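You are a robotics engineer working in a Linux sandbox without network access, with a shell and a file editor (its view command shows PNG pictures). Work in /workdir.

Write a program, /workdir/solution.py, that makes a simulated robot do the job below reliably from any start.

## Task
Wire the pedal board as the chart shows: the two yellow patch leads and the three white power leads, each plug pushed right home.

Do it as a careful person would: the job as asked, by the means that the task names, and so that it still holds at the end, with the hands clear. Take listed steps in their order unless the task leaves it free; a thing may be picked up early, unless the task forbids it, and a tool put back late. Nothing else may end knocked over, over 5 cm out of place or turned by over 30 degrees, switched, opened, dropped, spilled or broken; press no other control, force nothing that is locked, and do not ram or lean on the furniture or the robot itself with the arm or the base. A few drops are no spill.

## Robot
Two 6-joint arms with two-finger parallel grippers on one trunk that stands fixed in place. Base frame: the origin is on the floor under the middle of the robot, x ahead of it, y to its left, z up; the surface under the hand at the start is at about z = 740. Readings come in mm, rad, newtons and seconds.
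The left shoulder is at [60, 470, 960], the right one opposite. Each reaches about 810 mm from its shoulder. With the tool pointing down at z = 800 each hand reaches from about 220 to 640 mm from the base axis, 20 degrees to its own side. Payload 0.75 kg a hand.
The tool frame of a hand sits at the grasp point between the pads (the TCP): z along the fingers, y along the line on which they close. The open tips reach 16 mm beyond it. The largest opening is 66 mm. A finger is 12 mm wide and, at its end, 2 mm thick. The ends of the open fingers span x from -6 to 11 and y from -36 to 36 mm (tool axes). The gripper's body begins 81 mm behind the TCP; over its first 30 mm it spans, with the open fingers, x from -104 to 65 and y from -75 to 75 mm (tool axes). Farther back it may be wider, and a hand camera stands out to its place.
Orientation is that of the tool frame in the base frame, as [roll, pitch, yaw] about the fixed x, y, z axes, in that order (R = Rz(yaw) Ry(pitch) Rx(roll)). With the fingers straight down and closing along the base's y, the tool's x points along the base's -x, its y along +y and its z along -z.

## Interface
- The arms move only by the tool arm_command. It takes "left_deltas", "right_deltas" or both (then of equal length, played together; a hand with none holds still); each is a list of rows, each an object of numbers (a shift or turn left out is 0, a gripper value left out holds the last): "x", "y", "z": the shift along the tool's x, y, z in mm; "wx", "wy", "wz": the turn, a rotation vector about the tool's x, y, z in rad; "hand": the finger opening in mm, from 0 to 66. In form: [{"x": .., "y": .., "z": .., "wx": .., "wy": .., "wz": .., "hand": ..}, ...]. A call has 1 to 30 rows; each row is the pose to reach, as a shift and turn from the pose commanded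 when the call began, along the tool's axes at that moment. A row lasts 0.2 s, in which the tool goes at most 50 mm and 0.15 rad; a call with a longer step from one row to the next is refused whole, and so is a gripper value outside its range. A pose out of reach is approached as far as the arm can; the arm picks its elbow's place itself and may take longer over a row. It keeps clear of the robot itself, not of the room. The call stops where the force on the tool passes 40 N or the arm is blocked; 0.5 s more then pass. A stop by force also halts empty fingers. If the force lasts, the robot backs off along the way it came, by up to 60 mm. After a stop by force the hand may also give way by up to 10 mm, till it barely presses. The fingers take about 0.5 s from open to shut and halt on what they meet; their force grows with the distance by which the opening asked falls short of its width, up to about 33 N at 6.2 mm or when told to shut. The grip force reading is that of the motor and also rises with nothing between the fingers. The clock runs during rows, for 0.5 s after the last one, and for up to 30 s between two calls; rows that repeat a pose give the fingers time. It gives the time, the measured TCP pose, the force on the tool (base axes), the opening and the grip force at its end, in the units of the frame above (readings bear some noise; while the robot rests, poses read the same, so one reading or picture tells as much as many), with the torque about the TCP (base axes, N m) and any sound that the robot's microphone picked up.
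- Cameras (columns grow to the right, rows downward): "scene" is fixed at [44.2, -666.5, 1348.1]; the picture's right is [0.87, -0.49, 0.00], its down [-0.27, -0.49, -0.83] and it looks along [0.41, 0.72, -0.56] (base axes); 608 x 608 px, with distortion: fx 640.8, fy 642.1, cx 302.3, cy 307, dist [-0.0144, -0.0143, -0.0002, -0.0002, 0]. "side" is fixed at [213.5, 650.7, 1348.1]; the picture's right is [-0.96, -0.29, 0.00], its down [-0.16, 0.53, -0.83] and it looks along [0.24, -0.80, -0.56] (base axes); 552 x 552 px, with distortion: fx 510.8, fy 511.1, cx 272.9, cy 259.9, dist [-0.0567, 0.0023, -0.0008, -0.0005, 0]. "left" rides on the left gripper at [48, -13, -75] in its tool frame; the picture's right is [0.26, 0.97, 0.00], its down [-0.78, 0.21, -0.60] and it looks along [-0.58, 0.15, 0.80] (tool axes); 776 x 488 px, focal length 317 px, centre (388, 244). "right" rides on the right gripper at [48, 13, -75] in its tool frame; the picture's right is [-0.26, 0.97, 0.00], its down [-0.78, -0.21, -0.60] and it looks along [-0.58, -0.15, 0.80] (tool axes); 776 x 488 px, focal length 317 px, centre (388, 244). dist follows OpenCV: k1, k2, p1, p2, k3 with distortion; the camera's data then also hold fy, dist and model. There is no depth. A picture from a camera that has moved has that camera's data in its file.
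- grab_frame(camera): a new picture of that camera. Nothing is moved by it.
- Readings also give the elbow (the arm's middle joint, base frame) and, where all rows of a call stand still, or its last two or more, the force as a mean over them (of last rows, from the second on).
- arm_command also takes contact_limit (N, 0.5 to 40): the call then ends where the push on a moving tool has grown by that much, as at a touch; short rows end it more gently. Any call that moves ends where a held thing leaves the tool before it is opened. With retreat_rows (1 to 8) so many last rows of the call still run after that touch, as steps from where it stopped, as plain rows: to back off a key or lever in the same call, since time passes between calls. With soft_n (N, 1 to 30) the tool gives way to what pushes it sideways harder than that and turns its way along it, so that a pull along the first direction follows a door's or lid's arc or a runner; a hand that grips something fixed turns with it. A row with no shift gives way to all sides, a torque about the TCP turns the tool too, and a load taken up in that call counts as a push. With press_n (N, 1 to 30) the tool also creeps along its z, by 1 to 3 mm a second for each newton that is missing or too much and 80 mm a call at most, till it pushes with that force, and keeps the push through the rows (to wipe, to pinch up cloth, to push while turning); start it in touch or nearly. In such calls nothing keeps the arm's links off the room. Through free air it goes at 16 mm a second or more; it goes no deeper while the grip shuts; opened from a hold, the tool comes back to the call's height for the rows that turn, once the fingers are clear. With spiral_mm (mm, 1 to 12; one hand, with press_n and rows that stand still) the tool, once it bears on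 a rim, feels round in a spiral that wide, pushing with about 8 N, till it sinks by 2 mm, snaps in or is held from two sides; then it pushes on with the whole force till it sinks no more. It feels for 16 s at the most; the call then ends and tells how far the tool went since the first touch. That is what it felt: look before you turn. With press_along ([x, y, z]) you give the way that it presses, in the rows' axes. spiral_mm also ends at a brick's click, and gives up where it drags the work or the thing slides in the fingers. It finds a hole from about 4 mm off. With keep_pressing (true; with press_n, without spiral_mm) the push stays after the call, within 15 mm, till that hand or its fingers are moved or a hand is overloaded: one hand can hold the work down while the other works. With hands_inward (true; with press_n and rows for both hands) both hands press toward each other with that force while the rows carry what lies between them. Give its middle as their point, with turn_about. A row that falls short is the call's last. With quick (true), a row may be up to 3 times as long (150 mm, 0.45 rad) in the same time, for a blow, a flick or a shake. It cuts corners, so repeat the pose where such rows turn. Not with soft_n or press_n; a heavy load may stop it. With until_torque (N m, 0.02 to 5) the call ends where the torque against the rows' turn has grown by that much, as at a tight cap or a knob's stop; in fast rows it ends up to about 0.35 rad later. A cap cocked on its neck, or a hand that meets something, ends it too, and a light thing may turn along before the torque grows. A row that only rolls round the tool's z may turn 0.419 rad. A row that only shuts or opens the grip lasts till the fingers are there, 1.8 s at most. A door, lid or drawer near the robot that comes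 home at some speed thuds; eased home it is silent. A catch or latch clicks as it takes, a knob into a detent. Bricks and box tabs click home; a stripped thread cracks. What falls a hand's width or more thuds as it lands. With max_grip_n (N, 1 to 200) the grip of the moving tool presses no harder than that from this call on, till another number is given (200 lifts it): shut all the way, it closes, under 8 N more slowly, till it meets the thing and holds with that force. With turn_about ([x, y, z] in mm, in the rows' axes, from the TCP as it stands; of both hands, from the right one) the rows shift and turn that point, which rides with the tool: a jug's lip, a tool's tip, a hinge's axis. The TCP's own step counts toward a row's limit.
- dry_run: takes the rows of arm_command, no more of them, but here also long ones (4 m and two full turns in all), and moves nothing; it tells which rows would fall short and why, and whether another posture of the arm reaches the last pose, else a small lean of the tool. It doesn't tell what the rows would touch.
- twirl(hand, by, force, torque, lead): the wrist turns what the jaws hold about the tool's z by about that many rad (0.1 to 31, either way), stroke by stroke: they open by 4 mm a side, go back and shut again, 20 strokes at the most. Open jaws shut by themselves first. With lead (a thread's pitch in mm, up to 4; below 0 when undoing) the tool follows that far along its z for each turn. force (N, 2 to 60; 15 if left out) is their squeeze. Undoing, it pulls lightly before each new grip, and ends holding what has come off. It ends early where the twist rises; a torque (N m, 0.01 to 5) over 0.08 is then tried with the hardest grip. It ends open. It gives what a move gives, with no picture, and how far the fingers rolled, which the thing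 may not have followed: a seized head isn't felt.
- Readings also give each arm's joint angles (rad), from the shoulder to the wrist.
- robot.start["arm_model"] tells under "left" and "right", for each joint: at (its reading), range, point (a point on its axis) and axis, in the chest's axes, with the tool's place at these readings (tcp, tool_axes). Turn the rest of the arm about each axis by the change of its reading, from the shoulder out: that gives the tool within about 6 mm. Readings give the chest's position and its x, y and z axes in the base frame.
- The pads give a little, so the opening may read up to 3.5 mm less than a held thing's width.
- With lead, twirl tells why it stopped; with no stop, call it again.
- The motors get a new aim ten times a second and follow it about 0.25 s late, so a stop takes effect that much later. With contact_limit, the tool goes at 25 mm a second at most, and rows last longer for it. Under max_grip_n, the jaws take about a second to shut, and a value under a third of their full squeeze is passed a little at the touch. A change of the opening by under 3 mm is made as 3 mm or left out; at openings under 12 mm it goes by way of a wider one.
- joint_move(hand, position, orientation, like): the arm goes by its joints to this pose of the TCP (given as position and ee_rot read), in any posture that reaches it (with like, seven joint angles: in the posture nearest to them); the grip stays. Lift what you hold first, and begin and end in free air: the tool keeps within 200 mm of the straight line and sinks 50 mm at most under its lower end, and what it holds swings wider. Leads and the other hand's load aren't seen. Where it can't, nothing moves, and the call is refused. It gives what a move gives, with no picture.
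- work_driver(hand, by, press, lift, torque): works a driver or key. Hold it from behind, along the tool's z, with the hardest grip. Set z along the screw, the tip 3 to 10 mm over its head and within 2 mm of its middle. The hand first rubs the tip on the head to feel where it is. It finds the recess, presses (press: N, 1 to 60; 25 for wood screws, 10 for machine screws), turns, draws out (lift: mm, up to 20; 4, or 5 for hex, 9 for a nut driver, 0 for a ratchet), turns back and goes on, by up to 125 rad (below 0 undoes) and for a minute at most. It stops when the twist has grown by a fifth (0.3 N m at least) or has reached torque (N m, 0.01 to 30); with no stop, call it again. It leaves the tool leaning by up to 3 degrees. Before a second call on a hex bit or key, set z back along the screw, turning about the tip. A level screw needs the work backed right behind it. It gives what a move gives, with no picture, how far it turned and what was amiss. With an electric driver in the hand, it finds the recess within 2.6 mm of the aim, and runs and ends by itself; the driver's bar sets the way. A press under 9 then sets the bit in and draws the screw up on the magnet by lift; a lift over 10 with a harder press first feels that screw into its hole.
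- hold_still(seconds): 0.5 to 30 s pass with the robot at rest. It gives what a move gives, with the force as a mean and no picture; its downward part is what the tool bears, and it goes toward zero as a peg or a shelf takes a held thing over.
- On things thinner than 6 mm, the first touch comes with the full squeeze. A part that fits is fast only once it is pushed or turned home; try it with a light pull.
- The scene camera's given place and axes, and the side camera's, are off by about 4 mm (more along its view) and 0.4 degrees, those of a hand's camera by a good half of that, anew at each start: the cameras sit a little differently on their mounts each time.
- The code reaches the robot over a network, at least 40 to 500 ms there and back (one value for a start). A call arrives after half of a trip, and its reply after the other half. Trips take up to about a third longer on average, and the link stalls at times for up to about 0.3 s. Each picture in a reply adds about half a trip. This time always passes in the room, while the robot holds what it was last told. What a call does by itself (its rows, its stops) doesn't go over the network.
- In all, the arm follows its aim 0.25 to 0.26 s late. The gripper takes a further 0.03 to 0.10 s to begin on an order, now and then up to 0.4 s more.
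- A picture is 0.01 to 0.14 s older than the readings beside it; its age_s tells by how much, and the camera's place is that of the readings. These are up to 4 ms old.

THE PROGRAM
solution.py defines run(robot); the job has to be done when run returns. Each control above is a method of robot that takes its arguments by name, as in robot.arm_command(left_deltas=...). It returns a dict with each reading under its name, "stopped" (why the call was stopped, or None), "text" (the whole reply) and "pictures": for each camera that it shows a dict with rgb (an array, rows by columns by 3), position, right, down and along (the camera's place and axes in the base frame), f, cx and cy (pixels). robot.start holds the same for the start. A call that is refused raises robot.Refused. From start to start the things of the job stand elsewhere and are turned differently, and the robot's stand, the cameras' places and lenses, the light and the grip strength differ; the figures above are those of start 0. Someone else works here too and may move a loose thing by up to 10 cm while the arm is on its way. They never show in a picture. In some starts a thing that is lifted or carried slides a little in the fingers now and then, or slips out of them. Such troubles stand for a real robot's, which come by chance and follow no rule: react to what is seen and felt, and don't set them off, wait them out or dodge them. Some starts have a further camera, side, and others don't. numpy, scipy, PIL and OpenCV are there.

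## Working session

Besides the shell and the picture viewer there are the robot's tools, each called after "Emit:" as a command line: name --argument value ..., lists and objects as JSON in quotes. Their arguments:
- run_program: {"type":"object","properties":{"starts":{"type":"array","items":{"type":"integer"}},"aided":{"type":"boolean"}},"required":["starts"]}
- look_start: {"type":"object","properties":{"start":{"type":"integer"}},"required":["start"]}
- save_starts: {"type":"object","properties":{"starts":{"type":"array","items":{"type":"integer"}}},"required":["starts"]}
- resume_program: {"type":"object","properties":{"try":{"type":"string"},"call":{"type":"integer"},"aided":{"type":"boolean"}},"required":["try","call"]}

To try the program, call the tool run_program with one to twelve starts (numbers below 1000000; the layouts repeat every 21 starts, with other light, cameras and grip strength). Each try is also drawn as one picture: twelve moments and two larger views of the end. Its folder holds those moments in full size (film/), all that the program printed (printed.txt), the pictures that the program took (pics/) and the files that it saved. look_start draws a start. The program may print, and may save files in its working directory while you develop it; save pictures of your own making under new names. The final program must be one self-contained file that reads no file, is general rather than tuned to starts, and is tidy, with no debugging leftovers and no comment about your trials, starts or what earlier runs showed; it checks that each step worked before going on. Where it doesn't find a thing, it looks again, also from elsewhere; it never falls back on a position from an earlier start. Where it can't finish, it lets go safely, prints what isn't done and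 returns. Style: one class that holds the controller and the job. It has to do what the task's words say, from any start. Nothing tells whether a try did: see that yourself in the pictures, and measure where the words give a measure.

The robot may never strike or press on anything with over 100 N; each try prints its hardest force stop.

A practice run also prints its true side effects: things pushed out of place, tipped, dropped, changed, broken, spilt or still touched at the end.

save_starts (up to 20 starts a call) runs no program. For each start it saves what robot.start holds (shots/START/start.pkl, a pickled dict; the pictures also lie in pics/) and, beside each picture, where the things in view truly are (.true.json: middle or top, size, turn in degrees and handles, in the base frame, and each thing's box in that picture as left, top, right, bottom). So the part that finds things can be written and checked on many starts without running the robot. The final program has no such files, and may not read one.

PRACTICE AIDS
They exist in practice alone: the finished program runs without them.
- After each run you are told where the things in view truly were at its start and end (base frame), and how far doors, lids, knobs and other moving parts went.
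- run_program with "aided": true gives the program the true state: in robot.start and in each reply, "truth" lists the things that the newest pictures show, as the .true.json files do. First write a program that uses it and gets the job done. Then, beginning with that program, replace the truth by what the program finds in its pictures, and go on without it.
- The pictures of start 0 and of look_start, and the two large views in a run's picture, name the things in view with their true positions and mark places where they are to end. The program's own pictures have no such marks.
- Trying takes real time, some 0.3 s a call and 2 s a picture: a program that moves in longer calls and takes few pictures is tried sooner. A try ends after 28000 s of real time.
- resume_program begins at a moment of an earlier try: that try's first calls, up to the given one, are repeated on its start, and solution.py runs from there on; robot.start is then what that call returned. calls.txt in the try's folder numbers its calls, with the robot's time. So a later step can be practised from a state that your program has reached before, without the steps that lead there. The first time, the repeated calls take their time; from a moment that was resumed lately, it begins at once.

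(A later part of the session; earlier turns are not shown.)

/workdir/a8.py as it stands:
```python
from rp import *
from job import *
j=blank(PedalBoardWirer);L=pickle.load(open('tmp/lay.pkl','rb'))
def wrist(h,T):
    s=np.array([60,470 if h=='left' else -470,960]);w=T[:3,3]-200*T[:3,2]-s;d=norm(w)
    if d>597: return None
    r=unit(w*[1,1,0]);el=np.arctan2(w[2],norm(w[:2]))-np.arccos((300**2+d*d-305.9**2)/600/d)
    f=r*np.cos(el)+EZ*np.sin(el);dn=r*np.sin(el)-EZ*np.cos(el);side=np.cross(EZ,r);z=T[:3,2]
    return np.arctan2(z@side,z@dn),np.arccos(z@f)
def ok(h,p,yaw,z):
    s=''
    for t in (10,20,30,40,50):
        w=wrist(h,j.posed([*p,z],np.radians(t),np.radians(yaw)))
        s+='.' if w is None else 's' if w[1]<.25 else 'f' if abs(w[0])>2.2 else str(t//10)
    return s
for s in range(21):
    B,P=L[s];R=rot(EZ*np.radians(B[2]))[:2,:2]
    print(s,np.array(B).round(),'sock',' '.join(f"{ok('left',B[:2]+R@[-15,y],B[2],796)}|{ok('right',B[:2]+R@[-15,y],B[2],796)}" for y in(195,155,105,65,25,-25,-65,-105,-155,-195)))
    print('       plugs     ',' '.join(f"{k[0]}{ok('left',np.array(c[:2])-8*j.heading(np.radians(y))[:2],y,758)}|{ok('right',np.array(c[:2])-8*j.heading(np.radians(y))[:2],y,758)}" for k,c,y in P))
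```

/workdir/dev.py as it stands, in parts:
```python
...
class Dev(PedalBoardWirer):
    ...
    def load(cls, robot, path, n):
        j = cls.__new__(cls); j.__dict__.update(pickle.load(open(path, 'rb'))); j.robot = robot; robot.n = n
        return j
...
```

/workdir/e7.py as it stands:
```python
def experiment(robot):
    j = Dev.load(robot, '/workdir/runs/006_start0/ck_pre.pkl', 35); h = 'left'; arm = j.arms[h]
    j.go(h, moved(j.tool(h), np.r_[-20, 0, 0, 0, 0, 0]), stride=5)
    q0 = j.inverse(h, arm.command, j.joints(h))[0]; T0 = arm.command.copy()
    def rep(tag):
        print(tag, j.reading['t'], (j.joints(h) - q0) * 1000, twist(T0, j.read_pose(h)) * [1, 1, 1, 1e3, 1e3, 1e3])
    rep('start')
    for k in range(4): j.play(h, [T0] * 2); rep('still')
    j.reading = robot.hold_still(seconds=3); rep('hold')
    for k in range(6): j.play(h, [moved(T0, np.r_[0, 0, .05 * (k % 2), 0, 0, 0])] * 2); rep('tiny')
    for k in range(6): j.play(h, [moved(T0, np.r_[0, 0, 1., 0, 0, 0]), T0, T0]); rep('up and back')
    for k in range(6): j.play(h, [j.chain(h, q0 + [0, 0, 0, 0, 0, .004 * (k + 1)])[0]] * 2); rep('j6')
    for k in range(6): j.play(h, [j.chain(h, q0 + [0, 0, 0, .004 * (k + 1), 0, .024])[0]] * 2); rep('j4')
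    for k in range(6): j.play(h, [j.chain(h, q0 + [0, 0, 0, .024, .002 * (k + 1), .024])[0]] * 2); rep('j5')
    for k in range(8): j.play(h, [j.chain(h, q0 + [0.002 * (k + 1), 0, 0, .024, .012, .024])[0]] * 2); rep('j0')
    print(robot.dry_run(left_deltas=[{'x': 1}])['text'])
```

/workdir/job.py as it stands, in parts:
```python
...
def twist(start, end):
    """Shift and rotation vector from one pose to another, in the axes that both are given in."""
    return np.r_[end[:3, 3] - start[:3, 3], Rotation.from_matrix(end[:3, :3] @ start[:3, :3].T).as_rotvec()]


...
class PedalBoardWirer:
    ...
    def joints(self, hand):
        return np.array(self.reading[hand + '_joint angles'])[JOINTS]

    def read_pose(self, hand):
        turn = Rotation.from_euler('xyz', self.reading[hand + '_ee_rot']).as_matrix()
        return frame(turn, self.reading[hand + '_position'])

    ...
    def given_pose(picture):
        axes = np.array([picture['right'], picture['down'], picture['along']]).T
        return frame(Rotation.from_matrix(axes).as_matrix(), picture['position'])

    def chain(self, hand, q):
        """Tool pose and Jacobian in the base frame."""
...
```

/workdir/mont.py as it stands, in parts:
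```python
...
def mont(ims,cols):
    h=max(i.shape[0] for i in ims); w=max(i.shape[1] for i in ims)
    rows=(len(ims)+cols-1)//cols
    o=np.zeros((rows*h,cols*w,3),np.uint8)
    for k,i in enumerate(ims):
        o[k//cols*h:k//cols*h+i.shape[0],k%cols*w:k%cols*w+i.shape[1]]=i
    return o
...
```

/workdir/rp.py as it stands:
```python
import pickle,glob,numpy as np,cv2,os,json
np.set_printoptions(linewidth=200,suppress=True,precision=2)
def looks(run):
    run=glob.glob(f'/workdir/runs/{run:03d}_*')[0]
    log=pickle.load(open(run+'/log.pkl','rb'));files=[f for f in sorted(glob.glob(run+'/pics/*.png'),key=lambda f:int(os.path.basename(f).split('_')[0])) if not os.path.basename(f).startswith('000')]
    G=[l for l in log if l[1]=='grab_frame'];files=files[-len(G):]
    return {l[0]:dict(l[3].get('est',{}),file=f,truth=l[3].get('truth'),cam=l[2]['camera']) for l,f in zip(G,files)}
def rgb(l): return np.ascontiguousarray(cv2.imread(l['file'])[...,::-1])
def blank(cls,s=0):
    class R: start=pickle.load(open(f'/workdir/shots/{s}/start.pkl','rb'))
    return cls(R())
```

View /workdir/start0/pics/000_scene.png

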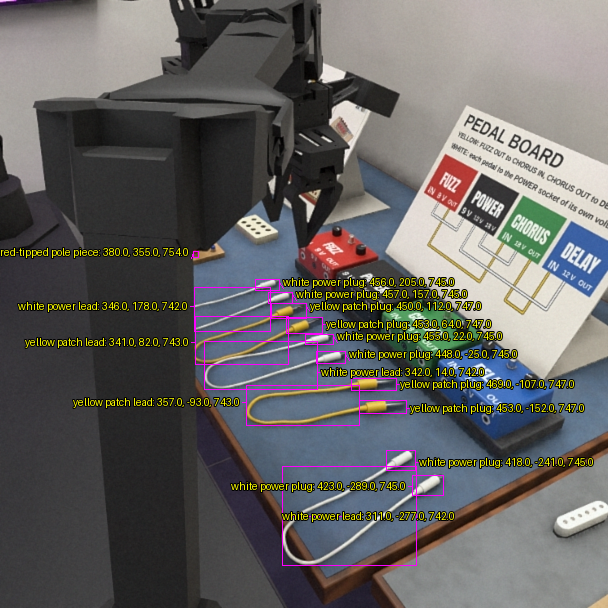

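```bash
cd /workdir; ls runs; cat runs/012*/printed.txt | head -70; cat runs/006*/printed.txt | head -120; cat mont.py
```

```text
003_start0
004_start21
005_start2
006_start0
007_start0
008_start0
009_start0
010_start0
011_start0
012_start0
start 40.2 [  0.8  22.5 -11.6  11.8   2.5  -9.5] [-0.3  0.3 -8.5 11.9 11.3  2.6]
still 41.3 [  0.8  22.5 -11.6  11.8   2.5  -9.5] [-0.4  0.3 -8.3 11.9 11.3  2.6]
still 42.4 [  0.8  20.5 -11.6  11.8   4.5  -9.5] [-0.4  0.4 -8.2 11.9 11.3  2.6]
still 43.4 [ 0.8 20.5 -9.6 11.8  4.5 -9.5] [-0.5  0.5 -8.  11.9 11.3  2.6]
still 44.4 [ 0.8 20.5 -9.6 11.8  4.5 -9.5] [-0.4  0.5 -7.9 11.8  9.3  2.6]
hold 48.1 [ 0.8 18.5 -8.6 11.8  4.5 -9.5] [-0.7  0.6 -7.4 11.8  9.3  2.6]
tiny 49.1 [ 0.8 18.5 -8.6 11.8  4.5 -9.5] [-0.8  0.6 -7.3 11.8  9.3  2.6]
tiny 50.1 [ 0.8 17.5 -8.6 11.8  4.5 -9.5] [-0.8  0.7 -7.1 11.8  9.3  2.6]
tiny 51.2 [ 0.8 17.5 -8.6 10.8  4.5 -9.5] [-0.8  0.7 -7.  11.8  9.3  2.6]
tiny 52.2 [ 0.8 17.5 -8.6 10.8  4.5 -9.5] [-0.8  0.6 -6.9 11.8  9.3  2.6]
tiny 53.3 [ 0.8 17.5 -8.6 10.8  4.5 -9.5] [-0.8  0.6 -6.8 11.8  9.3  2.6]
tiny 54.3 [ 0.8 15.5 -8.6 10.8  4.5 -9.5] [-0.8  0.6 -6.6 11.7  8.3  2.6]
up and back 55.6 [ 0.8 15.5 -8.6 10.8  4.5 -9.5] [-0.8  0.6 -6.4 11.7  8.3  2.6]
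up and back 56.8 [ 0.8 15.5 -8.6 10.8  4.5 -9.5] [-0.7  0.7 -6.1 11.7  8.3  2.6]
up and back 58.1 [ 0.8 15.5 -6.6 10.8  4.5 -9.5] [-0.7  0.7 -5.9 11.7  8.3  2.6]
up and back 59.3 [ 0.8 13.5 -6.6 10.8  4.5 -8.5] [-0.6  0.7 -5.6 10.2  8.4  2.3]
up and back 60.6 [ 0.8 13.5 -6.6  8.8  4.5 -8.5] [-0.8  0.6 -5.6 10.2  8.4  2.3]
up and back 61.8 [ 0.8 13.5 -6.6  8.8  4.5 -8.5] [-0.8  0.5 -5.4 10.   6.4  3.3]
j6 62.9 [ 0.8 13.5 -4.6 -0.2 -0.5  7.5] [-0.6 -0.3 -5.3  2.4  5.   3.6]
j6 63.9 [ 0.8 13.5 -4.6 -0.2 -0.5  7.5] [-0.8 -0.1 -5.3  2.4  5.   3.6]
j6 65.0 [ 0.8 13.5 -4.6 10.8 -0.5  4.5] [-1.5  0.2 -5.8 -0.9 11.3 10.3]
j6 66.1 [ 0.8 11.5 -4.6 10.8 -0.5  4.5] [-1.4  0.2 -5.6 -0.9 11.3 10.3]
j6 67.1 [ 0.8 11.5 -4.6 10.8 -0.5  4.5] [-1.4  0.2 -5.4 -0.9 11.3 10.3]
j6 68.2 [ 0.8 11.5 -4.6  8.8 -0.5 18.5] [ -1.2   0.1  -5.3 -10.9   9.9  17.5]
j4 69.2 [ 0.8 11.5 -4.6  8.8 -0.5 18.5] [ -1.2   0.1  -5.2 -10.9   9.9  17.5]
j4 70.2 [ 0.8 11.5 -2.6  3.8 -0.5 25.5] [ -1.1   0.3  -5.1 -11.8   7.9  19.8]
j4 71.3 [ 0.8 10.5 -2.6 13.8 -0.5 25.5] [ -1.8   0.8  -5.7 -15.3  13.1  27.5]
j4 72.3 [ 0.8 10.5 -2.6 13.8 -0.5 25.5] [ -1.8   0.8  -5.6 -15.3  13.1  27.5]
j4 73.4 [ 0.8 10.5 -2.6 22.8  1.5 23.5] [ -2.3   1.2  -5.9 -18.9  17.2  35.2]
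j4 74.5 [ 0.8 10.5 -2.6 24.8  1.5 21.5] [ -2.3   1.2  -5.8 -18.1  19.2  32.9]
j5 75.6 [ 0.8 10.5 -2.6 27.8  2.5 19.5] [ -2.6   1.5  -5.9 -18.   21.1  36.9]
j5 76.6 [ 0.8 10.5 -2.6 27.8  2.5 19.5] [ -2.6   1.5  -5.8 -18.1  19.1  36.9]
j5 77.7 [ 0.8  8.5 -2.6 31.8  2.5 18.5] [ -2.8   1.6  -5.9 -18.1  20.1  36.9]
j5 78.8 [ 0.8  8.5 -2.6 31.8  2.5 18.5] [ -2.8   1.6  -5.8 -18.1  20.1  36.9]
j5 79.8 [ 0.8  8.5 -2.6 32.8 15.5 18.5] [ -2.2   4.   -5.4 -10.6  18.8  44.5]
j5 80.9 [ 0.8  8.5 -2.6 32.8 15.5 18.5] [ -2.3   3.9  -5.2 -10.6  18.8  44.5]
j0 81.9 [ 0.8  8.5 -2.6 34.8 15.5 18.5] [ -2.3   3.8  -5.1 -10.7  18.7  46.5]
j0 83.0 [ 0.8  8.5 -2.6 34.8 15.5 18.5] [ -2.2   3.7  -5.  -11.4  18.8  45.9]
j0 84.0 [ 2.8  8.5 -2.6 34.8 15.5 18.5] [ -3.    2.8  -4.7 -11.4  18.8  43.9]
j0 85.0 [ 3.8  8.5 -2.6 34.8 15.5 18.5] [ -3.4   2.3  -4.6 -11.5  16.8  42.9]
j0 86.1 [ 3.8  8.5 -4.6 34.8 15.5 18.5] [ -3.5   2.   -4.6 -11.5  16.8  42.9]
j0 87.1 [ 7.8  8.5 -4.6 34.8 15.5 18.5] [ -4.2   1.1  -4.6 -11.5  16.8  41.9]
j0 88.2 [ 9.8  6.5 -4.6 34.8 15.5 18.5] [ -5.    0.2  -4.6 -12.9  16.9  37.5]
j0 89.3 [12.8  6.5 -4.6 34.8 15.5 18.5] [ -6.   -0.7  -4.5 -12.9  16.9  34.5]
every row is in reach
real 55 calls 80
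0.8888888888888888
0.8611111111111112
  look 2 left m=15 tcp [-204.1  161.7  256.3] corr [-2.  71.6 -5.5] [-1.5 -4.4 23.8] board [  0.4 -78.    1.5] -22.7
  look 4 left m=13 tcp [-145.6  168.7  165. ] corr [4.8 0.1 3.3] [-5.8 13.7  3.5] board [ -7.4 -79.    1.5] -24.7
white [-55.3 189.7 -40.5] 1.9 0.9318181818181818 184.48254
white [-64.2   5.4 -40.5] 351.5 0.8636363636363636 186.68452
white [-56.7 237.7 -40.5] 1.9 0.9090909090909091 173.57219
yellow [-52.5 -76.  -39.1] 339.8 0.9772727272727273 149.76659
yellow [ -68.7 -121.   -39.1] 339.8 0.9090909090909091 157.16231
yellow [-72.5 144.8 -39. ] 3.2 0.8636363636363636 147.00818
  look 6 left m=13 tcp [-109.3  140.6  100. ] corr [ 1.5 -0.8  1.3] [-4.7 -0.1  5.9] board [ -9.4 -79.3   4.1] -24.6
0.3472222222222222 [-0.6 -1.8  3.4 -0.  -0.  -0. ]
  look 8 left m=12 tcp [-80.8 141.3  49.6] corr [ 0.6  1.5 -0.5] [-1.9  1.7  2.6] board [ -8.3 -79.4   4.1] -18.7
up 35 9 tcp [-92.3 143.6   6.3] F [-0.7, 0.8, 1.0] w 30.0 0.1 lag [  1.7   8.6   5.2 -11.6  -3.5  10.9]
  look 10 left m=4 tcp [-92.  143.6   6.8] corr [0.3 0.  0.5] [-0.5  0.3  0.1] board [ -9.  -78.9   4.1] -18.0
   miss [-0.6 -0.1  0.2]
   fit yellow [-70.6 145.  -40.9] [ 4.2 -2. ] 1.0
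up 18 11 tcp [-89.2 142.1 -10.1] F [-1.8, 2.1, 2.0] w 30.0 0.1 lag [ 1.7  7.4 -1.9 -5.4 -1.7  6.5]
  look 12 left m=4 tcp [-89.4 142.9 -10.2] corr [-0.1  0.7 -0.2] [0.8 2.  1.8] board [ -6.8 -77.6   2.4] -13.4
   miss [ 0.1 -0.7  0.2]
   fit yellow [-70.  145.1 -40.9] [ 4.3 -1.6] 1.0
up 8 13 tcp [-89.5 143.  -20.1] F [-2.6, 2.7, 2.0] w 30.0 0.0 lag [  1.7   8.6  -2.5 -11.8  -3.1  12.2]
  look 14 left m=4 tcp [-89.1 142.3 -19.2] corr [ 0.4 -0.7  1. ] [-1.3 -1.3 -1.2] board [ -6.8 -76.3   3.2] -12.1
   miss [-0.2 -1.4  1.2]
   fit yellow [-69.8 145.2 -40.7] [ 4.3 -1. ] 1.0
up 3 15 tcp [-87.9 143.3 -24.1] F [-2.0, 3.0, 1.6] w 30.0 0.0 lag [ -1.8  10.7  -0.4 -10.7  -1.4   8.1]
  look 16 left m=4 tcp [-88.1 144.1 -25. ] corr [-0.2  0.8 -0.9] [1.2 0.8 0.9] board [  0.1 -71.4   2.5] 0.2
   miss [0.6 0.3 0.4]
   fit yellow [-70.  145.  -40.4] [ 4.4 -0.8] 1.0
up 0.5 17 tcp [-88.1 141.6 -27.1] F [-1.3, 2.0, 0.6] w 30.0 0.0 lag [ 1.4  7.9  2.4 -9.8 -1.4 10.3]
  look 18 left m=4 tcp [-87.6 141.5 -26.2] corr [ 0.5 -0.2  0.9] [-0.9 -0.6  0.3] board [  0.2 -70.6   2.5] 1.6
   miss [ 1.3 -2.1  1.7]
   fit yellow [-70.5 144.9 -40.4] [ 4.3 -0.6] 1.0
up -2 19 tcp [-87.6 142.4 -28.5] F [0.9, -1.0, 2.2] w 30.0 0.2 lag [ 1.5  9.  10.9 -7.3 -5.4  6.6]
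  look 20 left m=4 tcp [-87.5 142.4 -28.4] corr [ 0.  -0.   0.1] [-0.1 -0.2  0. ] board [  0.2 -70.5   2.5] 1.9
   miss [ 1.8 -1.1  2. ]
   fit yellow [-69.9 145.2 -40.4] [ 4.3 -0.6] 1.0
up -5 21 tcp [-87.6 142.  -28.7] F [-3.9, 4.5, 11.6] w 30.6 2.1 lag [ -0.5  14.8   8.9  -4.7 -10.6   8.8]
  look 22 left m=4 tcp [-87.5 142.  -28.5] corr [ 0.1 -0.   0.2] [-0.1 -0.2  0.1] board [  0.5 -70.2   2.4] 2.6
   miss [ 1.3 -1.9  4.9]
   fit yellow [-69.8 145.2 -40.3] [ 4.4 -0.6] 1.0
12.3
 24 tcp [-88.1 143.4 -26.9] F [2.1, -3.6, 0.8] w 12.3 33.0 lag [ -0.8 -16.4   9.  -11.   -2.   11.4]
  look 25 left m=3 tcp [-87.8 143.9 -27.6] corr [ 0.3  0.6 -0.8] [1.3 0.9 1.4] board [ -2.2 -72.2   3.4] -2.9
   fit yellow [-71.2 145.7 -39.5] [ 5.6 -1.6] 0.95
   inhand [-5.3  0.5 19.8] [-75.2   2.   65.9]
 26 tcp [-86.9 144.5  21.6] F [2.1, -3.0, -4.0] w 12.3 33.0 lag [  1.2 -24.    8.6  -0.4   0.5  -0. ]
  look 27 left m=3 tcp [-87.  143.6  22.4] corr [-0.1 -0.9  0.8] [-2.3  0.4 -2.1] board [ -2.4 -72.1   2.5] -2.2
   fit yellow [-70.8 145.5  10.6] [ 6.1 -2.1] 0.95
   inhand [-5.1  0.5 19.5] [-74.7   2.8  66.4]
 28 tcp [-73.1 154.   11.4] F [0.3, -0.9, 1.6] w 12.3 33.2 lag [ -6.6   8.4   8.5 -11.3  -7.9   6.9]
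  look 29 left m=4 tcp [-73.1 154.2  10.7] corr [-0.1  0.2 -0.6] [ 0.9 -0.4  0.3] board [ -2.7 -73.2   2.5] -3.4
   fit yellow [-56.4 154.3  -0.4] [0.2 0.2] 0.95
   inhand [-5.1  0.5 19.5] [-74.9   2.9  66.1]
 30 tcp [-62.3 156.2  10.2] F [-2.6, 2.4, 2.3] w 12.3 33.2 lag [-3.6  7.9 -1.3 -7.4 -8.2  2.4]
  look 31 left m=3 tcp [-62.  156.5  10.2] corr [0.3 0.3 0. ] [ 0.1 -0.8  0.8] board [ -2.5 -73.5   2.6] -3.7
   fit yellow [-45.4 156.6  -1. ] [0.1 0. ] 0.91
   inhand [-5.1  0.4 19.3] [-75.2   2.4  65.9]
 32 tcp [-55.9 155.6   9.2] F [-2.5, 2.0, 0.4] w 12.3 33.2 lag [ -5.    6.6  -6.    3.6  -6.2 -10.6]
  look 33 left m=4 tcp [-55.9 155.    9.6] corr [-0.1 -0.6  0.4] [-0.9 -0.1 -1.4] board [ -2.7 -73.2   2.6] -3.1
   fit yellow [-39.5 155.1  -1.6] [0.1 0.1] 0.95
   inhand [-5.   0.4 19.2] [-75.4   2.4  65.7]
 34 tcp [-51.9 154.7   9.4] F [-3.1, 3.3, 1.2] w 12.3 33.0 lag [ -5.6   4.6  -5.5  10.7  -3.4 -15.1]
  look 35 left m=4 tcp [-52.  155.1   9.1] corr [-0.   0.4 -0.3] [0.8 0.3 0.7] board [ -2.4 -73.2   2.5] -3.1
   fit yellow [-35.7 155.2  -2. ] [-0.1  0. ] 0.89
   inhand [-4.9  0.4 19.1] [-75.3   2.4  65.7]
CHECKPOINT pre call 35
x -32 38 tcp [-48.  156.4  10.5] F [-1.8, 3.7, 0.8] w 12.3 32.7 lag [ -1.7   7.   -7.    2.9   5.  -10.7]
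  look 39 left m=0 tcp [-48.  156.4  10.5] corr [0. 0. 0.] [0. 0. 0.] board [ -2.4 -73.2   2.5] -3.1
   fit yellow [-31.6 156.6  -0.8] [0.3 0. ] 0.91
   inhand [-5.   0.4 19.2] [-75.5   2.5  65.5]
x -28 40 tcp [-44.4 155.   10.9] F [-2.6, 3.6, 1.0] w 12.3 33.3 lag [-3.3  6.1 -4.9  0.1  2.5 -5.9]
  look 41 left m=0 tcp [-44.4 155.   10.9] corr [0. 0. 0.] [0. 0. 0.] board [ -2.4 -73.2   2.5] -3.1
   fit yellow [-28.  155.1  -0.4] [-0.  -0.1] 0.91
   inhand [-5.   0.4 19.2] [-75.4   2.3  65.7]
x -24 42 tcp [-40.9 156.3  10.2] F [-3.2, 2.5, -0.1] w 12.3 33.6 lag [-2.9  6.3 -6.9 -4.   0.5 -6. ]
  look 43 left m=4 tcp [-40.9 155.8  10.4] corr [ 0.  -0.5  0.2] [ 0.2 -0.5 -2. ] board [ -2.7 -73.1   2.5] -2.4
   fit yellow [-24.2 156.   -0.9] [ 0.2 -0. ] 0.89
   inhand [-5.2  0.4 19.5] [-75.5   2.3  65.5]
x -20 44 tcp [-36.7 155.4  10.2] F [-3.3, 3.8, 0.6] w 12.3 33.0 lag [ -1.7   5.6  -3.  -19.2  -5.3  12. ]
  look 45 left m=4 tcp [-36.4 155.7  10.5] corr [0.4 0.4 0.3] [ 0.4 -1.5  0.4] board [ -1.9 -73.1   2.8] -2.3
   fit yellow [-19.9 155.9  -0.9] [ 0.2 -0.5] 0.93
   inhand [-5.   0.5 19.3] [-75.2   2.7  65.8]
x -16 46 tcp [-33.9 155.8  10.1] F [-6.7, 7.2, 2.8] w 12.3 32.7 lag [ -2.9   7.1  -6.9 -21.5  -6.6  10.9]
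  look 47 left m=4 tcp [-34.  155.7  10.3] corr [-0.1 -0.1  0.1] [-0.3 -0.2  0.1] board [ -1.8 -73.    2.9] -2.4
   fit yellow [-17.3 155.9  -1.1] [0.4 0.1] 0.93
   inhand [-5.2  0.5 19.5] [-76.    2.3  65. ]
x -12 48 tcp [-32.9 155.8   8.9] F [-15.8, 11.0, 7.4] w 12.3 33.0 lag [ -9.8   7.5 -12.7 -21.  -15.6 -14.3]
  look 49 left m=4 tcp [-33.3 155.3   9.2] corr [-0.4 -0.5  0.3] [-0.6 -0.2 -1. ] board [ -1.8 -73.    3. ] -2.5
   fit yellow [-17.  155.7  -1.9] [1.  1.5] 0.91
   inhand [-5.1  0.5 19. ] [-77.5   2.8  63.1]
x -8 50 tcp [-32.6 154.8   9. ] F [-25.5, 17.1, 12.9] w 12.6 33.0 lag [-17.3  12.1 -22.6 -30.  -23.2 -18.2]
  look 51 left m=4 tcp [-33.1 154.9   8.8] corr [-0.4  0.1 -0.3] [ 0.7  0.3 -0. ] board [  3.3 -68.2   3.3] 7.3
   fit yellow [-16.9 155.3  -2.1] [1.2 2.2] 0.93
   inhand [-5.2  0.5 18.8] [-78.4   3.2  62. ]
  STOP 52 stopped in row 3 (left hand): the force on the tool passed its limit at 40 N (the readings are from after the stop); the commanded pose is now the measured one
x -4 52 tcp [-32.7 154.8   8.9] F [-2.6, 2.9, 5.3] w 12.6 33.3 lag [ 0.5  0.5  0.1  1.6 -0.3 -3.1]
  look 53 left m=4 tcp [-32.7 154.9   8.5] corr [-0.   0.1 -0.4] [ 1.1  0.1 -0.6] board [  2.  -69.5   3.4] 4.8
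   fit yellow [-17.1 155.5  -2.3] [1.5 2.6] 0.93
   inhand [-5.   0.5 18.3] [-79.1   3.4  61.1]
  STOP 54 stopped in row 3 (left hand): the force on the tool passed its limit at 40 N (the readings are from after the stop); the commanded pose is now the measured one
x 0 54 tcp [-29.4 154.6   6.4] F [0.9, -1.6, 2.5] w 12.5 32.6 lag [-0.3 -0.6  0.7 -0.9 -0.3  1.3]
  look 55 left m=4 tcp [-28.9 154.9   6.8] corr [0.6 0.3 0.5] [-1.  -1.1  1.3] board [  1.7 -70.    3.5] 3.6
   fit yellow [-16.3 155.4  -2.6] [1.2 2.6] 0.89
   inhand [-3.5  0.5 15.3] [-79.3   2.5  60.9]
x 4 56 tcp [-27.9 155.4   6.1] F [-30.1, 21.1, 12.3] w 12.6 33.1 lag [-26.2  18.4 -47.2 -20.2 -27.7 -36.7]
  look 57 left m=2 tcp [-27.9 155.4   6.1] corr [0. 0. 0.] [0. 0. 0.] board [  1.7 -70.    3.5] 3.6
   fit yellow [-15.3 156.   -3.4] [1.2 2.7] 0.89
   inhand [-3.5  0.6 15.3] [-79.4   3.2  60.7]
x 8 58 tcp [-28.6 155.5   6.1] F [-10.9, 8.3, 7.5] w 12.3 32.8 lag [-35.5  26.5 -60.  -15.1 -33.9 -56.1]
  look 59 left m=4 tcp [-28.4 155.    6.9] corr [ 0.2 -0.5  0.8] [-1.1 -1.2 -1.1] board [  1.7 -69.8   3.6] 3.8
   fit yellow [-16.2 155.5  -2.5] [1.1 2.4] 0.93
   inhand [-3.4  0.4 15. ] [-79.5   1.9  60.7]
x 12 60 tcp [-28.  155.3   6.8] F [-18.0, 11.2, 11.1] w 12.3 32.8 lag [-40.7  33.9 -71.4 -21.5 -35.4 -64.9]
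  look 61 left m=4 tcp [-28.3 154.9   6.9] corr [-0.3 -0.3  0. ] [-0.6  0.3 -0. ] board [  2.9 -68.5   3.8] 6.4
   fit yellow [-16.3 155.4  -2.4] [1.2 2.3] 0.91
   inhand [-3.3  0.4 14.8] [-79.5   2.1  60.6]
x 16 62 tcp [-28.1 153.8   6.7] F [-24.1, 16.0, 14.5] w 12.5 33.1 lag [-47.4  37.4 -72.7 -34.9 -44.2 -47. ]
  look 63 left m=3 tcp [-28.2 154.8   6.6] corr [-0.   1.  -0.1] [ 0.2 -1.3  1.6] board [ 15.5 -57.6   4.5] 30.2
   fit yellow [-16.2 155.4  -2.7] [1.1 2.7] 0.89
import sys,cv2,numpy as np
def mont(ims,cols):
    h=max(i.shape[0] for i in ims); w=max(i.shape[1] for i in ims)
    rows=(len(ims)+cols-1)//cols
    o=np.zeros((rows*h,cols*w,3),np.uint8)
    for k,i in enumerate(ims):
        o[k//cols*h:k//cols*h+i.shape[0],k%cols*w:k%cols*w+i.shape[1]]=i
    return o
if __name__=='__main__':
    out=sys.argv[1]; cols=int(sys.argv[2]); sc=float(sys.argv[3])
    ims=[cv2.resize(cv2.imread(f),None,fx=sc,fy=sc,interpolation=cv2.INTER_AREA if sc<1 else cv2.INTER_CUBIC) for f in sys.argv[4:]]
    cv2.imwrite(out,mont(ims,cols))
```

```bash
cd /workdir; ls runs/006_start0/pics | head -40; python3 - <<'E'
import cv2,glob
f=sorted(glob.glob('runs/006_start0/pics/*left.png'))
print(f[:12])
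ims=[cv2.imread(x)[::-1,::-1] for x in (f[3],f[4],f[6],f[11])]
from mont import mont
cv2.imwrite('tmp/v.jpg',mont(ims,2))
E
```

```text
000_left.json
000_left.png
000_right.json
000_right.png
000_scene.json
000_scene.png
000_side.json
000_side.png
002_left.json
002_left.png
005_left.json
005_left.png
007_left.json
007_left.png
010_left.json
010_left.png
012_left.json
012_left.png
014_left.json
014_left.png
017_left.json
017_left.png
019_left.json
019_left.png
021_left.json
021_left.png
023_left.json
023_left.png
026_left.json
026_left.png
029_left.json
029_left.png
032_left.json
032_left.png
034_left.json
034_left.png
036_left.json
036_left.png
039_left.json
039_left.png
['runs/006_start0/pics/000_left.png', 'runs/006_start0/pics/002_left.png', 'runs/006_start0/pics/005_left.png', 'runs/006_start0/pics/007_left.png', 'runs/006_start0/pics/010_left.png', 'runs/006_start0/pics/012_left.png', 'runs/006_start0/pics/014_left.png', 'runs/006_start0/pics/017_left.png', 'runs/006_start0/pics/019_left.png', 'runs/006_start0/pics/021_left.png', 'runs/006_start0/pics/023_left.png', 'runs/006_start0/pics/026_left.png']
```

View /workdir/tmp/v.jpg

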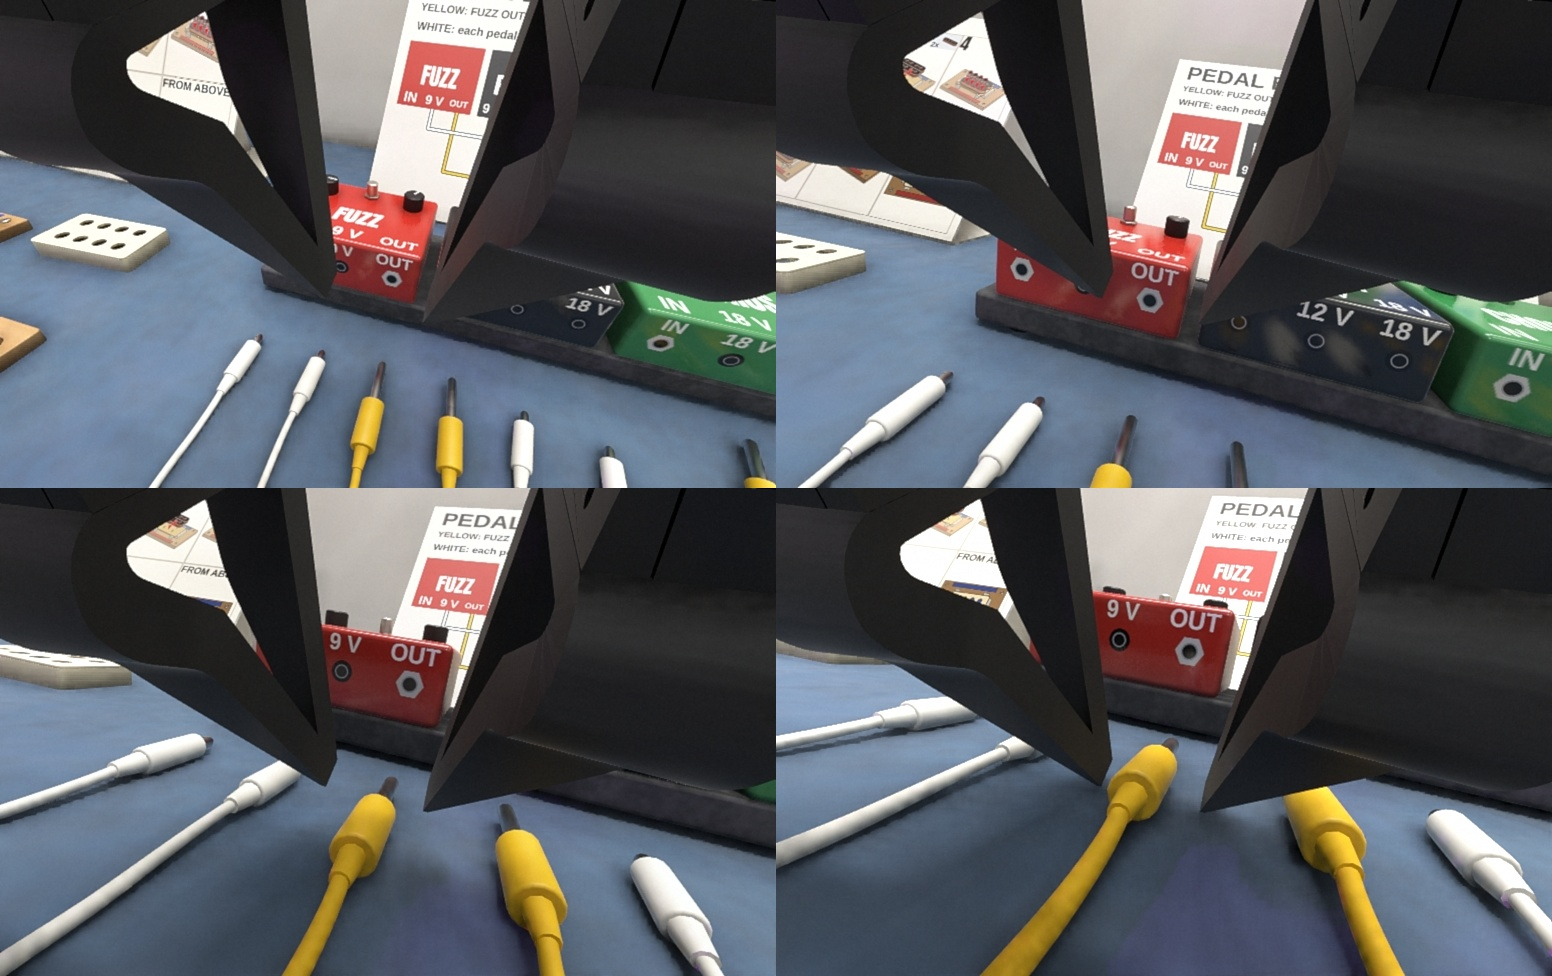

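```bash
cd /workdir; cat runs/006_start0/pics/010_left.json; echo; cat runs/006_start0/calls.txt | head -12; python3 - <<'E'
import pickle,numpy as np
L=pickle.load(open('runs/006_start0/log.pkl','rb'))
print(L[8][3]['text']); print(L[9][3]['text']); print(L[9][3].keys())
S=pickle.load(open('shots/0/start.pkl','rb'))
print({k:v for k,v in S['pictures']['left'].items() if k!='rgb'})
E
```

```text
{"position": [357.6, 93.6, 864.9], "right": [-0.1511, 0.976, -0.1567], "down": [0.214, 0.1871, 0.9588], "along": [0.9651, 0.1113, -0.2371], "f": 317.2, "cx": 388.0, "cy": 244.0, "age_s": 0.071}
1 2.4 s arm_command
2 2.5 s grab_frame
3 7.7 s arm_command
4 7.8 s grab_frame
5 10.8 s arm_command
6 10.9 s grab_frame
7 13.0 s arm_command
8 13.2 s grab_frame
9 15.3 s arm_command
10 15.5 s grab_frame
11 17.2 s arm_command
12 17.3 s grab_frame
t: 15.3
left_position: [431.1, 105.2, 795.7]
left_ee_rot: [3.129, 0.696, -3.14]
left_contact_force: [-0.7, 0.8, 1.0]
left_moment: [-0.05, 0.05, 0.0]
left_grip_width: 30.0
left_grasp_force: 0.1
left_joint angles: [0.986, 0.653, 0.0, 1.709, -1.07, 0.667, 1.829]
left_elbow: [187.1, 278.0, 1162.1]
right_position: [328.8, -401.5, 1003.0]
right_ee_rot: [3.131, 0.01, -3.138]
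right_contact_force: [2.0, 0.5, 0.4]
right_moment: [-0.02, 0.06, 0.0]
right_grip_width: 66.0
right_grasp_force: 0.1
right_joint angles: [0.244, -0.257, 0.0, 2.037, 0.007, 1.349, 0.237]
right_elbow: [41.9, -473.9, 1264.9]
left joints allow a turn about the tool's z of: [4.887, -1.222]
chest position: [-0.0, 0.0, 959.9]
chest axes: [[1.0, 0.0, 0.0], [0.0, 1.0, 0.0], [0.0, 0.0, 1.0]]
taken
dict_keys(['stopped', 'text', 'taken', 'truth', 'est'])
{'position': array([ 281. ,  116.2, 1123.3]), 'right': array([-0.2531,  0.9673,  0.014 ]), 'down': array([0.7831, 0.1964, 0.5901]), 'along': array([ 0.5681,  0.1603, -0.8072]), 'f': 317.2, 'cx': 388.0, 'cy': 244.0, 'age_s': 0.089}
```

```bash
cd /workdir; cat > a9.py <<'E'
from rp import *
from job import *
j=blank(PedalBoardWirer)
run='/workdir/runs/006_start0'
log=pickle.load(open(run+'/log.pkl','rb')); L=looks(6)
last=None
for n,name,kw,out in log:
    if name=='arm_command': last=out
    elif kw['camera']=='left':
        p=json.load(open(L[n]['file'].replace('.png','.json')))
        j.reading=last; C=j.given_pose(p); T=j.read_pose('left'); F=j.chain('left',j.joints('left'))[0]
        M=inv(T)@C; M2=inv(F)@C
        TC=C@inv(j.arms['left'].mount)
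        print(n,'pic vs read',twist(T,TC)*[1,1,1,1e3,1e3,1e3],'fk vs read',twist(T,F)*[1,1,1,1e3,1e3,1e3])
E
python3 a9.py
```

```text
2 pic vs read [-0.01 -0.01 -0.01  0.04  0.18 -0.34] fk vs read [-0.01  0.14  0.42 -0.39 -0.91  1.29]
4 pic vs read [ 0.48 -0.05 -0.68  0.89  1.09 -1.86] fk vs read [ 0.3  -0.39  0.25 -0.91 -1.38 -0.63]
6 pic vs read [ 0.28 -0.14 -0.47  0.53  0.04 -0.98] fk vs read [ 0.23  0.57 -0.8   0.67  0.13  1.3 ]
8 pic vs read [ 0.67 -0.26 -0.07  1.01 -0.24 -0.73] fk vs read [ 0.17 -0.32  0.16  0.55 -1.5  -0.33]
10 pic vs read [ 0.51 -0.2  -0.29  0.86  0.39 -0.86] fk vs read [ 0.11  0.52 -0.37  1.41 -0.34  0.65]
12 pic vs read [ 0.51 -0.18 -0.02  0.28  1.74 -2.55] fk vs read [ 0.53 -0.22  0.2  -0.77  0.33 -1.96]
14 pic vs read [ 0.41 -0.31  0.14  0.82  0.2  -1.12] fk vs read [-0.01  0.54 -0.7   0.6   0.3   1.63]
16 pic vs read [ 0.26 -0.18  0.06  0.7   0.76 -0.93] fk vs read [ 0.31 -0.33  0.59 -2.06 -0.76  0.69]
18 pic vs read [ 0.66 -0.39  0.23  0.59 -0.69 -3.88] fk vs read [-0.26 -0.3  -0.43 -0.65 -0.   -2.13]
20 pic vs read [ 0.27 -0.05  0.01  0.76  1.18 -1.18] fk vs read [-0.09  0.26 -0.45  0.38  0.97 -0.5 ]
22 pic vs read [ 0.58 -0.    0.08  0.75  1.16 -1.86] fk vs read [-0.06  0.22 -0.52  0.33  1.25  0.08]
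25 pic vs read [ 0.34 -0.33  0.13  1.16  1.28 -1.38] fk vs read [ 0.03 -0.46  0.39 -0.08 -0.3  -0.47]
27 pic vs read [ 0.56 -0.08 -0.18  0.64  1.09 -0.84] fk vs read [ 0.15  0.58 -0.52  2.12  0.55  0.04]
29 pic vs read [ 0.75  0.06 -0.14  1.12  0.54 -0.15] fk vs read [ 0.16  0.4  -0.2   0.34 -0.41  0.93]
31 pic vs read [ 0.53 -0.24  0.16  0.37  2.13 -1.19] fk vs read [ 0.03 -0.37 -0.01  0.01  0.85 -1.14]
33 pic vs read [ 0.54 -0.08  0.07  1.34  0.18 -1.05] fk vs read [-0.06  0.36 -0.37  0.3   0.18  1.53]
35 pic vs read [ 0.74 -0.12  0.03  0.12 -0.22 -1.01] fk vs read [ 0.36 -0.26 -0.03 -1.84 -1.12 -0.36]
39 pic vs read [ 0.72 -0.23  0.05  0.67  1.15 -1.57] fk vs read [ 0.31  0.28 -0.19  0.28  0.28 -0.7 ]
41 pic vs read [ 0.78 -0.11  0.39  1.8   0.03 -0.59] fk vs read [ 0.3   0.1   0.03  1.05 -0.59 -0.88]
43 pic vs read [ 0.2  -0.06 -0.15  0.61  0.14 -1.75] fk vs read [ 0.05  0.29 -0.18 -0.37 -0.22 -0.17]
45 pic vs read [ 0.19  0.17  0.02  1.13  0.23 -0.93] fk vs read [-0.52 -0.19 -0.19 -0.22 -0.31 -0.15]
47 pic vs read [ 0.42 -0.15  0.14  0.27  0.25  0.09] fk vs read [-0.26 -0.11 -0.18  0.19 -0.53 -0.35]
49 pic vs read [ 0.68 -0.42  0.18  0.89  0.37 -0.39] fk vs read [ 0.38  0.29 -0.26  0.54 -0.04  1.1 ]
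51 pic vs read [ 0.73 -0.16  0.15  0.9   0.55 -1.16] fk vs read [ 0.63  0.11  0.18  0.09 -0.14  0.41]
53 pic vs read [ 0.38 -0.02  0.23  0.89  0.02  0.61] fk vs read [ 0.41  0.17  0.44 -1.53 -1.33  1.98]
55 pic vs read [ 0.36 -0.13  0.1   0.23  1.25  1.  ] fk vs read [-0.09 -0.19 -0.18  0.57  0.38 -0.53]
57 pic vs read [ 0.61 -0.33 -0.07  0.48  1.55 -0.37] fk vs read [ 0.13  0.31 -0.36  0.49  0.85  1.61]
59 pic vs read [ 0.63 -0.12  0.06  0.73  0.74 -0.26] fk vs read [-0.39  0.12 -0.69  0.68  1.05  1.26]
61 pic vs read [ 0.37 -0.3   0.02  1.47  1.57 -0.14] fk vs read [-0.14  0.42 -0.54  2.66  1.29  0.48]
63 pic vs read [ 0.57  0.33 -0.02  0.18 -0.07  0.06] fk vs read [-0.29 -0.26 -0.34  0.85 -1.18 -2.34]
65 pic vs read [ 0.32 -0.03 -0.27  0.21 -0.39 -2.31] fk vs read [-0.53  0.22 -0.85  0.44 -0.59 -1.46]
67 pic vs read [ 0.73 -0.34  0.3   0.07  0.76 -0.74] fk vs read [-0.35 -0.46 -0.57 -0.18  0.96 -1.47]
```

```bash
cd /workdir; python3 - <<'E'
import pickle,numpy as np
np.set_printoptions(linewidth=200,suppress=True,precision=3)
for s in (0,5):
  S=pickle.load(open(f'shots/{s}/start.pkl','rb'))
  for h in ('left','right'):
    m=S['arm_model'][h]
    print(h, S['chest position'])
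    for k in range(7): print('  ',m['at'][k],m['range'][k],m['point'][k],m['axis'][k])
    print('  ',m['tcp'],m['tool_axes'])
E
python3 a8.py
```

```text
left [-0.0, 0.0, 959.9]
   0.90234 [-3.05433, 3.05433] [60.0, 470.0, -48.0] [0.0, 0.0, -1.0]
   0.26599 [-1.81514, 1.22173] [60.0, 470.0, 0.0] [0.7848, 0.6198, 0.0]
   0.00017 [0.0, 0.0] [60.0, 470.0, 0.0] [0.0, 0.0, 0.0]
   1.2603 [0.03491, 3.10669] [144.5, 363.0, 273.8] [0.7848, 0.6198, 0.0]
   0.00297 [-3.05433, 3.05433] [268.3, 206.2, 282.7] [-0.6192, 0.784, -0.0444]
   1.63118 [-1.8326, 2.19911] [330.3, 127.8, 287.1] [0.7848, 0.6197, -0.0029]
   0.89815 [-3.05433, 3.05433] [329.0, 128.9, 182.4] [0.0121, -0.0106, 0.9999]
   [327.9, 129.9, 87.4] [[-0.9999, 0.0035, 0.0114], [0.0036, 0.9999, 0.0106], [-0.0113, 0.0106, -0.9999]]
right [-0.0, 0.0, 959.9]
   0.89902 [-3.05433, 3.05433] [60.0, -470.0, -48.1] [0.0, 0.0, 1.0]
   0.24819 [-1.81514, 1.22173] [60.0, -470.0, 0.0] [-0.7827, 0.6223, 0.0]
   0.0 [0.0, 0.0] [60.0, -470.0, 0.0] [0.0, 0.0, 0.0]
   1.27776 [0.03491, 3.10669] [141.8, -367.1, 276.2] [-0.7827, 0.6223, 0.0]
   0.00192 [-3.05433, 3.05433] [266.1, -210.7, 285.1] [0.6217, 0.782, 0.0448]
   1.62996 [-1.8326, 2.19911] [328.3, -132.5, 289.6] [-0.7828, 0.6223, 0.002]
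   0.89186 [-3.05433, 3.05433] [327.2, -133.6, 184.9] [-0.0105, -0.01, -0.9999]
   [326.3, -134.5, 89.9] [[-0.9999, -0.0065, 0.0097], [-0.0066, 0.9999, -0.0099], [-0.0097, -0.01, -0.9999]]
left [-0.1, 0.1, 959.8]
   0.87284 [-3.05433, 3.05433] [60.0, 470.0, -48.0] [0.0, 0.0, -1.0]
   0.09861 [-1.81514, 1.22173] [60.0, 470.0, 0.0] [0.7662, 0.6426, 0.0]
   0.0 [0.0, 0.0] [60.0, 470.0, 0.0] [0.0, 0.0, 0.0]
   1.38841 [0.03491, 3.10669] [117.1, 402.0, 292.7] [0.7662, 0.6426, 0.0]
   -0.00052 [-3.05433, 3.05433] [245.2, 249.3, 309.4] [-0.6404, 0.7635, -0.0835]
   1.66853 [-1.8326, 2.19911] [309.2, 172.9, 317.7] [0.7661, 0.6427, 0.0006]
   0.86952 [-3.05433, 3.05433] [308.3, 174.1, 213.0] [0.0086, -0.0112, 0.9999]
   [307.5, 175.1, 118.0] [[-1.0, 0.0024, 0.0079], [0.0025, 0.9999, 0.0112], [-0.0078, 0.0112, -0.9999]]
right [-0.1, 0.1, 959.8]
   1.08839 [-3.05433, 3.05433] [60.0, -470.0, -48.1] [0.0, 0.0, 1.0]
   0.48276 [-1.81514, 1.22173] [60.0, -470.0, 0.0] [-0.8859, 0.4638, 0.0]
   0.0 [0.0, 0.0] [60.0, -470.0, 0.0] [0.0, 0.0, 0.0]
   0.94091 [0.03491, 3.10669] [149.1, -299.9, 238.1] [-0.8859, 0.4638, 0.0]
   -0.00035 [-3.05433, 3.05433] [240.8, -124.6, 267.4] [0.4588, 0.8763, 0.1466]
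   1.73398 [-1.8326, 2.19911] [286.7, -37.0, 282.0] [-0.8859, 0.4639, -0.0003]
   1.08141 [-3.05433, 3.05433] [286.0, -38.5, 177.3] [-0.0071, -0.0143, -0.9999]
   [285.4, -39.9, 82.3] [[-1.0, -0.0062, 0.0064], [-0.0063, 0.9999, -0.0143], [-0.0063, -0.0143, -0.9999]]
0 [535. -31.   0.] sock 12345|..... 12345|..... 12345|..... .2345|....5 ...45|..345 .....|12345 .....|12345 .....|12345 .....|12345 .....|12345
       plugs      w12345|..... w12345|..... y12345|..... y12345|...45 w12345|.2345 w.2345|12345 y....5|12345 y.....|12345 w.....|1234f w.....|12sff
1 [503. -19.   5.] sock 12345|..... 12345|..... 12345|..... 12345|...45 .2345|.2345 .....|12345 .....|12345 .....|12345 .....|12345 .....|12345
       plugs      w12345|..... w12345|..... y12345|..... y12345|..... w12345|12345 w..345|12345 y....5|12345 y.....|12345 w.....|12345 w.....|12345
2 [530.  -3.   3.] sock 12345|..... 12345|..... 12345|..... 12345|..... .2345|...45 ....5|.2345 .....|12345 .....|12345 .....|12345 .....|12345
       plugs      w12345|..... w12345|..... y12345|..... y12345|..... w12345|12345 w.2345|12345 y.....|12345 y.....|12345 w.....|12345 w.....|1234f
3 [499. -31.  -1.] sock 12345|..... 12345|..... 12345|..... 12345|...45 .2345|.2345 ....5|12345 .....|12345 .....|12345 .....|12345 .....|12345
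       plugs      w12345|..... w12345|..... y12345|...45 y12345|..345 w12345|12345 w.2345|12345 y..345|12345 y...45|12345 w.....|1s3ff w.....|1ssff
4 [505. 140.  -6.] sock 12ssf|..... 123sf|..... 12345|..... 12345|..... 12345|..... 12345|..... 12345|..... 12345|...45 .2345|.2345 ...45|12345
       plugs      w1sfff|..... w1sfff|..... y12345|..... y12345|..... w12345|..... w12345|..... y12345|12345 y12345|12345 w.....|12345 w.....|12345
5 [523.  95.   4.] sock 12345|..... 12345|..... 12345|..... 12345|..... 12345|..... 12345|..... .2345|...45 ...45|..345 .....|12345 .....|12345
       plugs      w1ssff|..... w1ssff|..... y1234f|..... y12345|..... w12345|....5 w12345|.2345 y12345|12345 y.2345|12345 w.....|12345 w.....|12345
6 [527. -53.   2.] sock 12345|..... 12345|..... 12345|....5 ..345|..345 ....5|.2345 .....|12345 .....|12345 .....|12345 .....|12345 .....|12345
       plugs      w12345|..... y12345|..345 w12345|..... y12345|12345 w.2345|12345 w..345|12345 y.....|12sff y.....|12sff w.....|12345 w.....|12345
7 [524.  67.  -7.] sock 123sf|..... 12345|..... 12345|..... 12345|..... 12345|..... 12345|..... .2345|..345 ...45|12345 .....|12345 .....|12345
       plugs      w12345|..... w12345|..... y12345|..... y12345|..... w12345|..... w12345|..... y12345|12345 y.....|12345 w.....|12sff w.....|12sff
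8 [528. -14.   1.] sock 12345|..... 12345|..... 12345|..... 12345|..... ..345|..345 ....5|.2345 .....|12345 .....|12345 .....|12345 .....|12345
       plugs      w12345|..... w12345|..... y12345|....5 y12345|12345 w12345|12345 w12345|12345 y...45|12345 y.....|12345 w.....|12sff w.....|1ssff
9 [499. 169.  -3.] sock 12ssf|..... 12s4f|..... 1234f|..... 12345|..... 12345|..... 12345|..... 12345|..... 12345|..... 12345|..345 ..345|12345
       plugs      w123ff|..... w12345|..... y1234f|..... y12345|..... w12345|..... w12345|..... y12345|12345 y12345|12345 w.....|12345 w.....|12345
10 [504. 115.  -2.] sock 1234f|..... 12345|..... 12345|..... 12345|..... 12345|..... 12345|..... 12345|....5 .2345|..345 ...45|12345 .....|12345
       plugs      w1234f|..... w12345|..... y12345|..... y12345|..... w12345|..345 w12345|.2345 y12345|12345 y.2345|12345 w.....|12345 w.....|12345
11 [531. 105.  -3.] sock 123sf|..... 12345|..... 12345|..... 12345|..... 12345|..... 12345|..... .2345|..... ..345|..345 ....5|12345 .....|12345
       plugs      w12sff|..... w1234f|..... y12345|..... y12345|..... w12sff|..... w12sff|..... y12345|12345 y12345|12345 w12345|12345 w...45|12345
12 [525.  -6.   2.] sock 12345|..... 12345|..... 12345|..... 12345|..... .2345|...45 ....5|.2345 .....|12345 .....|12345 .....|12345 .....|12345
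       plugs      w12345|..... w12345|..... y12345|...45 y12345|.2345 w12345|12345 w.....|12345 y...45|12345 y.....|12345 w.....|12345 w.....|12345
13 [549. 106.   5.] sock 12345|..... 12345|..... 12345|..... 12345|..... 12345|..... 12345|..... ..345|....5 ....5|...45 .....|.2345 .....|12345
       plugs      w1234f|..... w12345|..... y12sff|..... y12345|..... w12345|..... w12345|..... y12345|..... y12345|12345 w..345|12345 w....5|12345
14 [557. 143.  -1.] sock 123sf|..... 12345|..... 12345|..... 12345|..... 12345|..... 12345|..... 12345|..... .2345|..... ...45|..345 .....|.2345
       plugs      w1ssff|..... w1ssff|..... y1ssff|..... y1ssff|..... w12345|..... w12345|..... y12345|...45 y12345|12345 w.....|123sf w.....|12ssf
15 [523. -52.   0.] sock 12345|..... 12345|..... 12345|..... .2345|..345 ...45|.2345 .....|12345 .....|12345 .....|12345 .....|12345 .....|12345
       plugs      w12sff|..... w12s4f|..... y12345|..... y12345|..345 w.2345|12345 w...45|12345 y.....|12345 y.....|12345 w.....|12345 w.....|12345
16 [543. 166.  -4.] sock 12ssf|..... 123sf|..... 1234f|..... 12345|..... 12345|..... 12345|..... 12345|..... 12345|..... .2345|...45 ...45|.2345
       plugs      w1ssff|..... w1ssff|..... y1234f|..... y12345|..... w12345|..... w12345|..... y12345|..... y12345|12345 w12345|12345 w.2345|12345
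17 [534. -11.  -4.] sock 12345|..... 12345|..... 12345|..... 12345|..... ..345|...45 ...45|.2345 .....|12345 .....|12345 .....|12345 .....|12345
       plugs      w12sff|..... w1234f|..... y12345|..... y12345|..... w..345|12345 w.....|12345 y..345|12345 y...45|12345 w.....|12345 w.....|12345
18 [568. 135.   4.] sock 12345|..... 12345|..... 12345|..... 12345|..... 12345|..... 12345|..... .2345|..... ...45|..... .....|...45 .....|.2345
       plugs      w1ssff|..... y12sff|..... w1s3ff|..... y12sff|..... w12345|..... y12345|..... w12345|..... y12345|.2345 w.2345|12345 w..345|12345
19 [529.  59.  -0.] sock 12345|..... 12345|..... 12345|..... 12345|..... 12345|..... .2345|....5 ..345|..345 .....|.2345 .....|12345 .....|12345
       plugs      w1234f|..... w12345|..... y12345|..... y12345|..... w12345|..... w12345|..345 y.....|12345 y.....|12345 w.....|12345 w.....|12345
20 [504. -36.   1.] sock 12345|..... 12345|..... 12345|..... 12345|..345 ..345|.2345 .....|12345 .....|12345 .....|12345 .....|12345 .....|12345
       plugs      w1234f|..... w12345|..... y12345|.2345 y12345|12345 w12345|12345 w.....|12345 y.....|12345 y.....|12345 w.....|12345 w.....|12345
```

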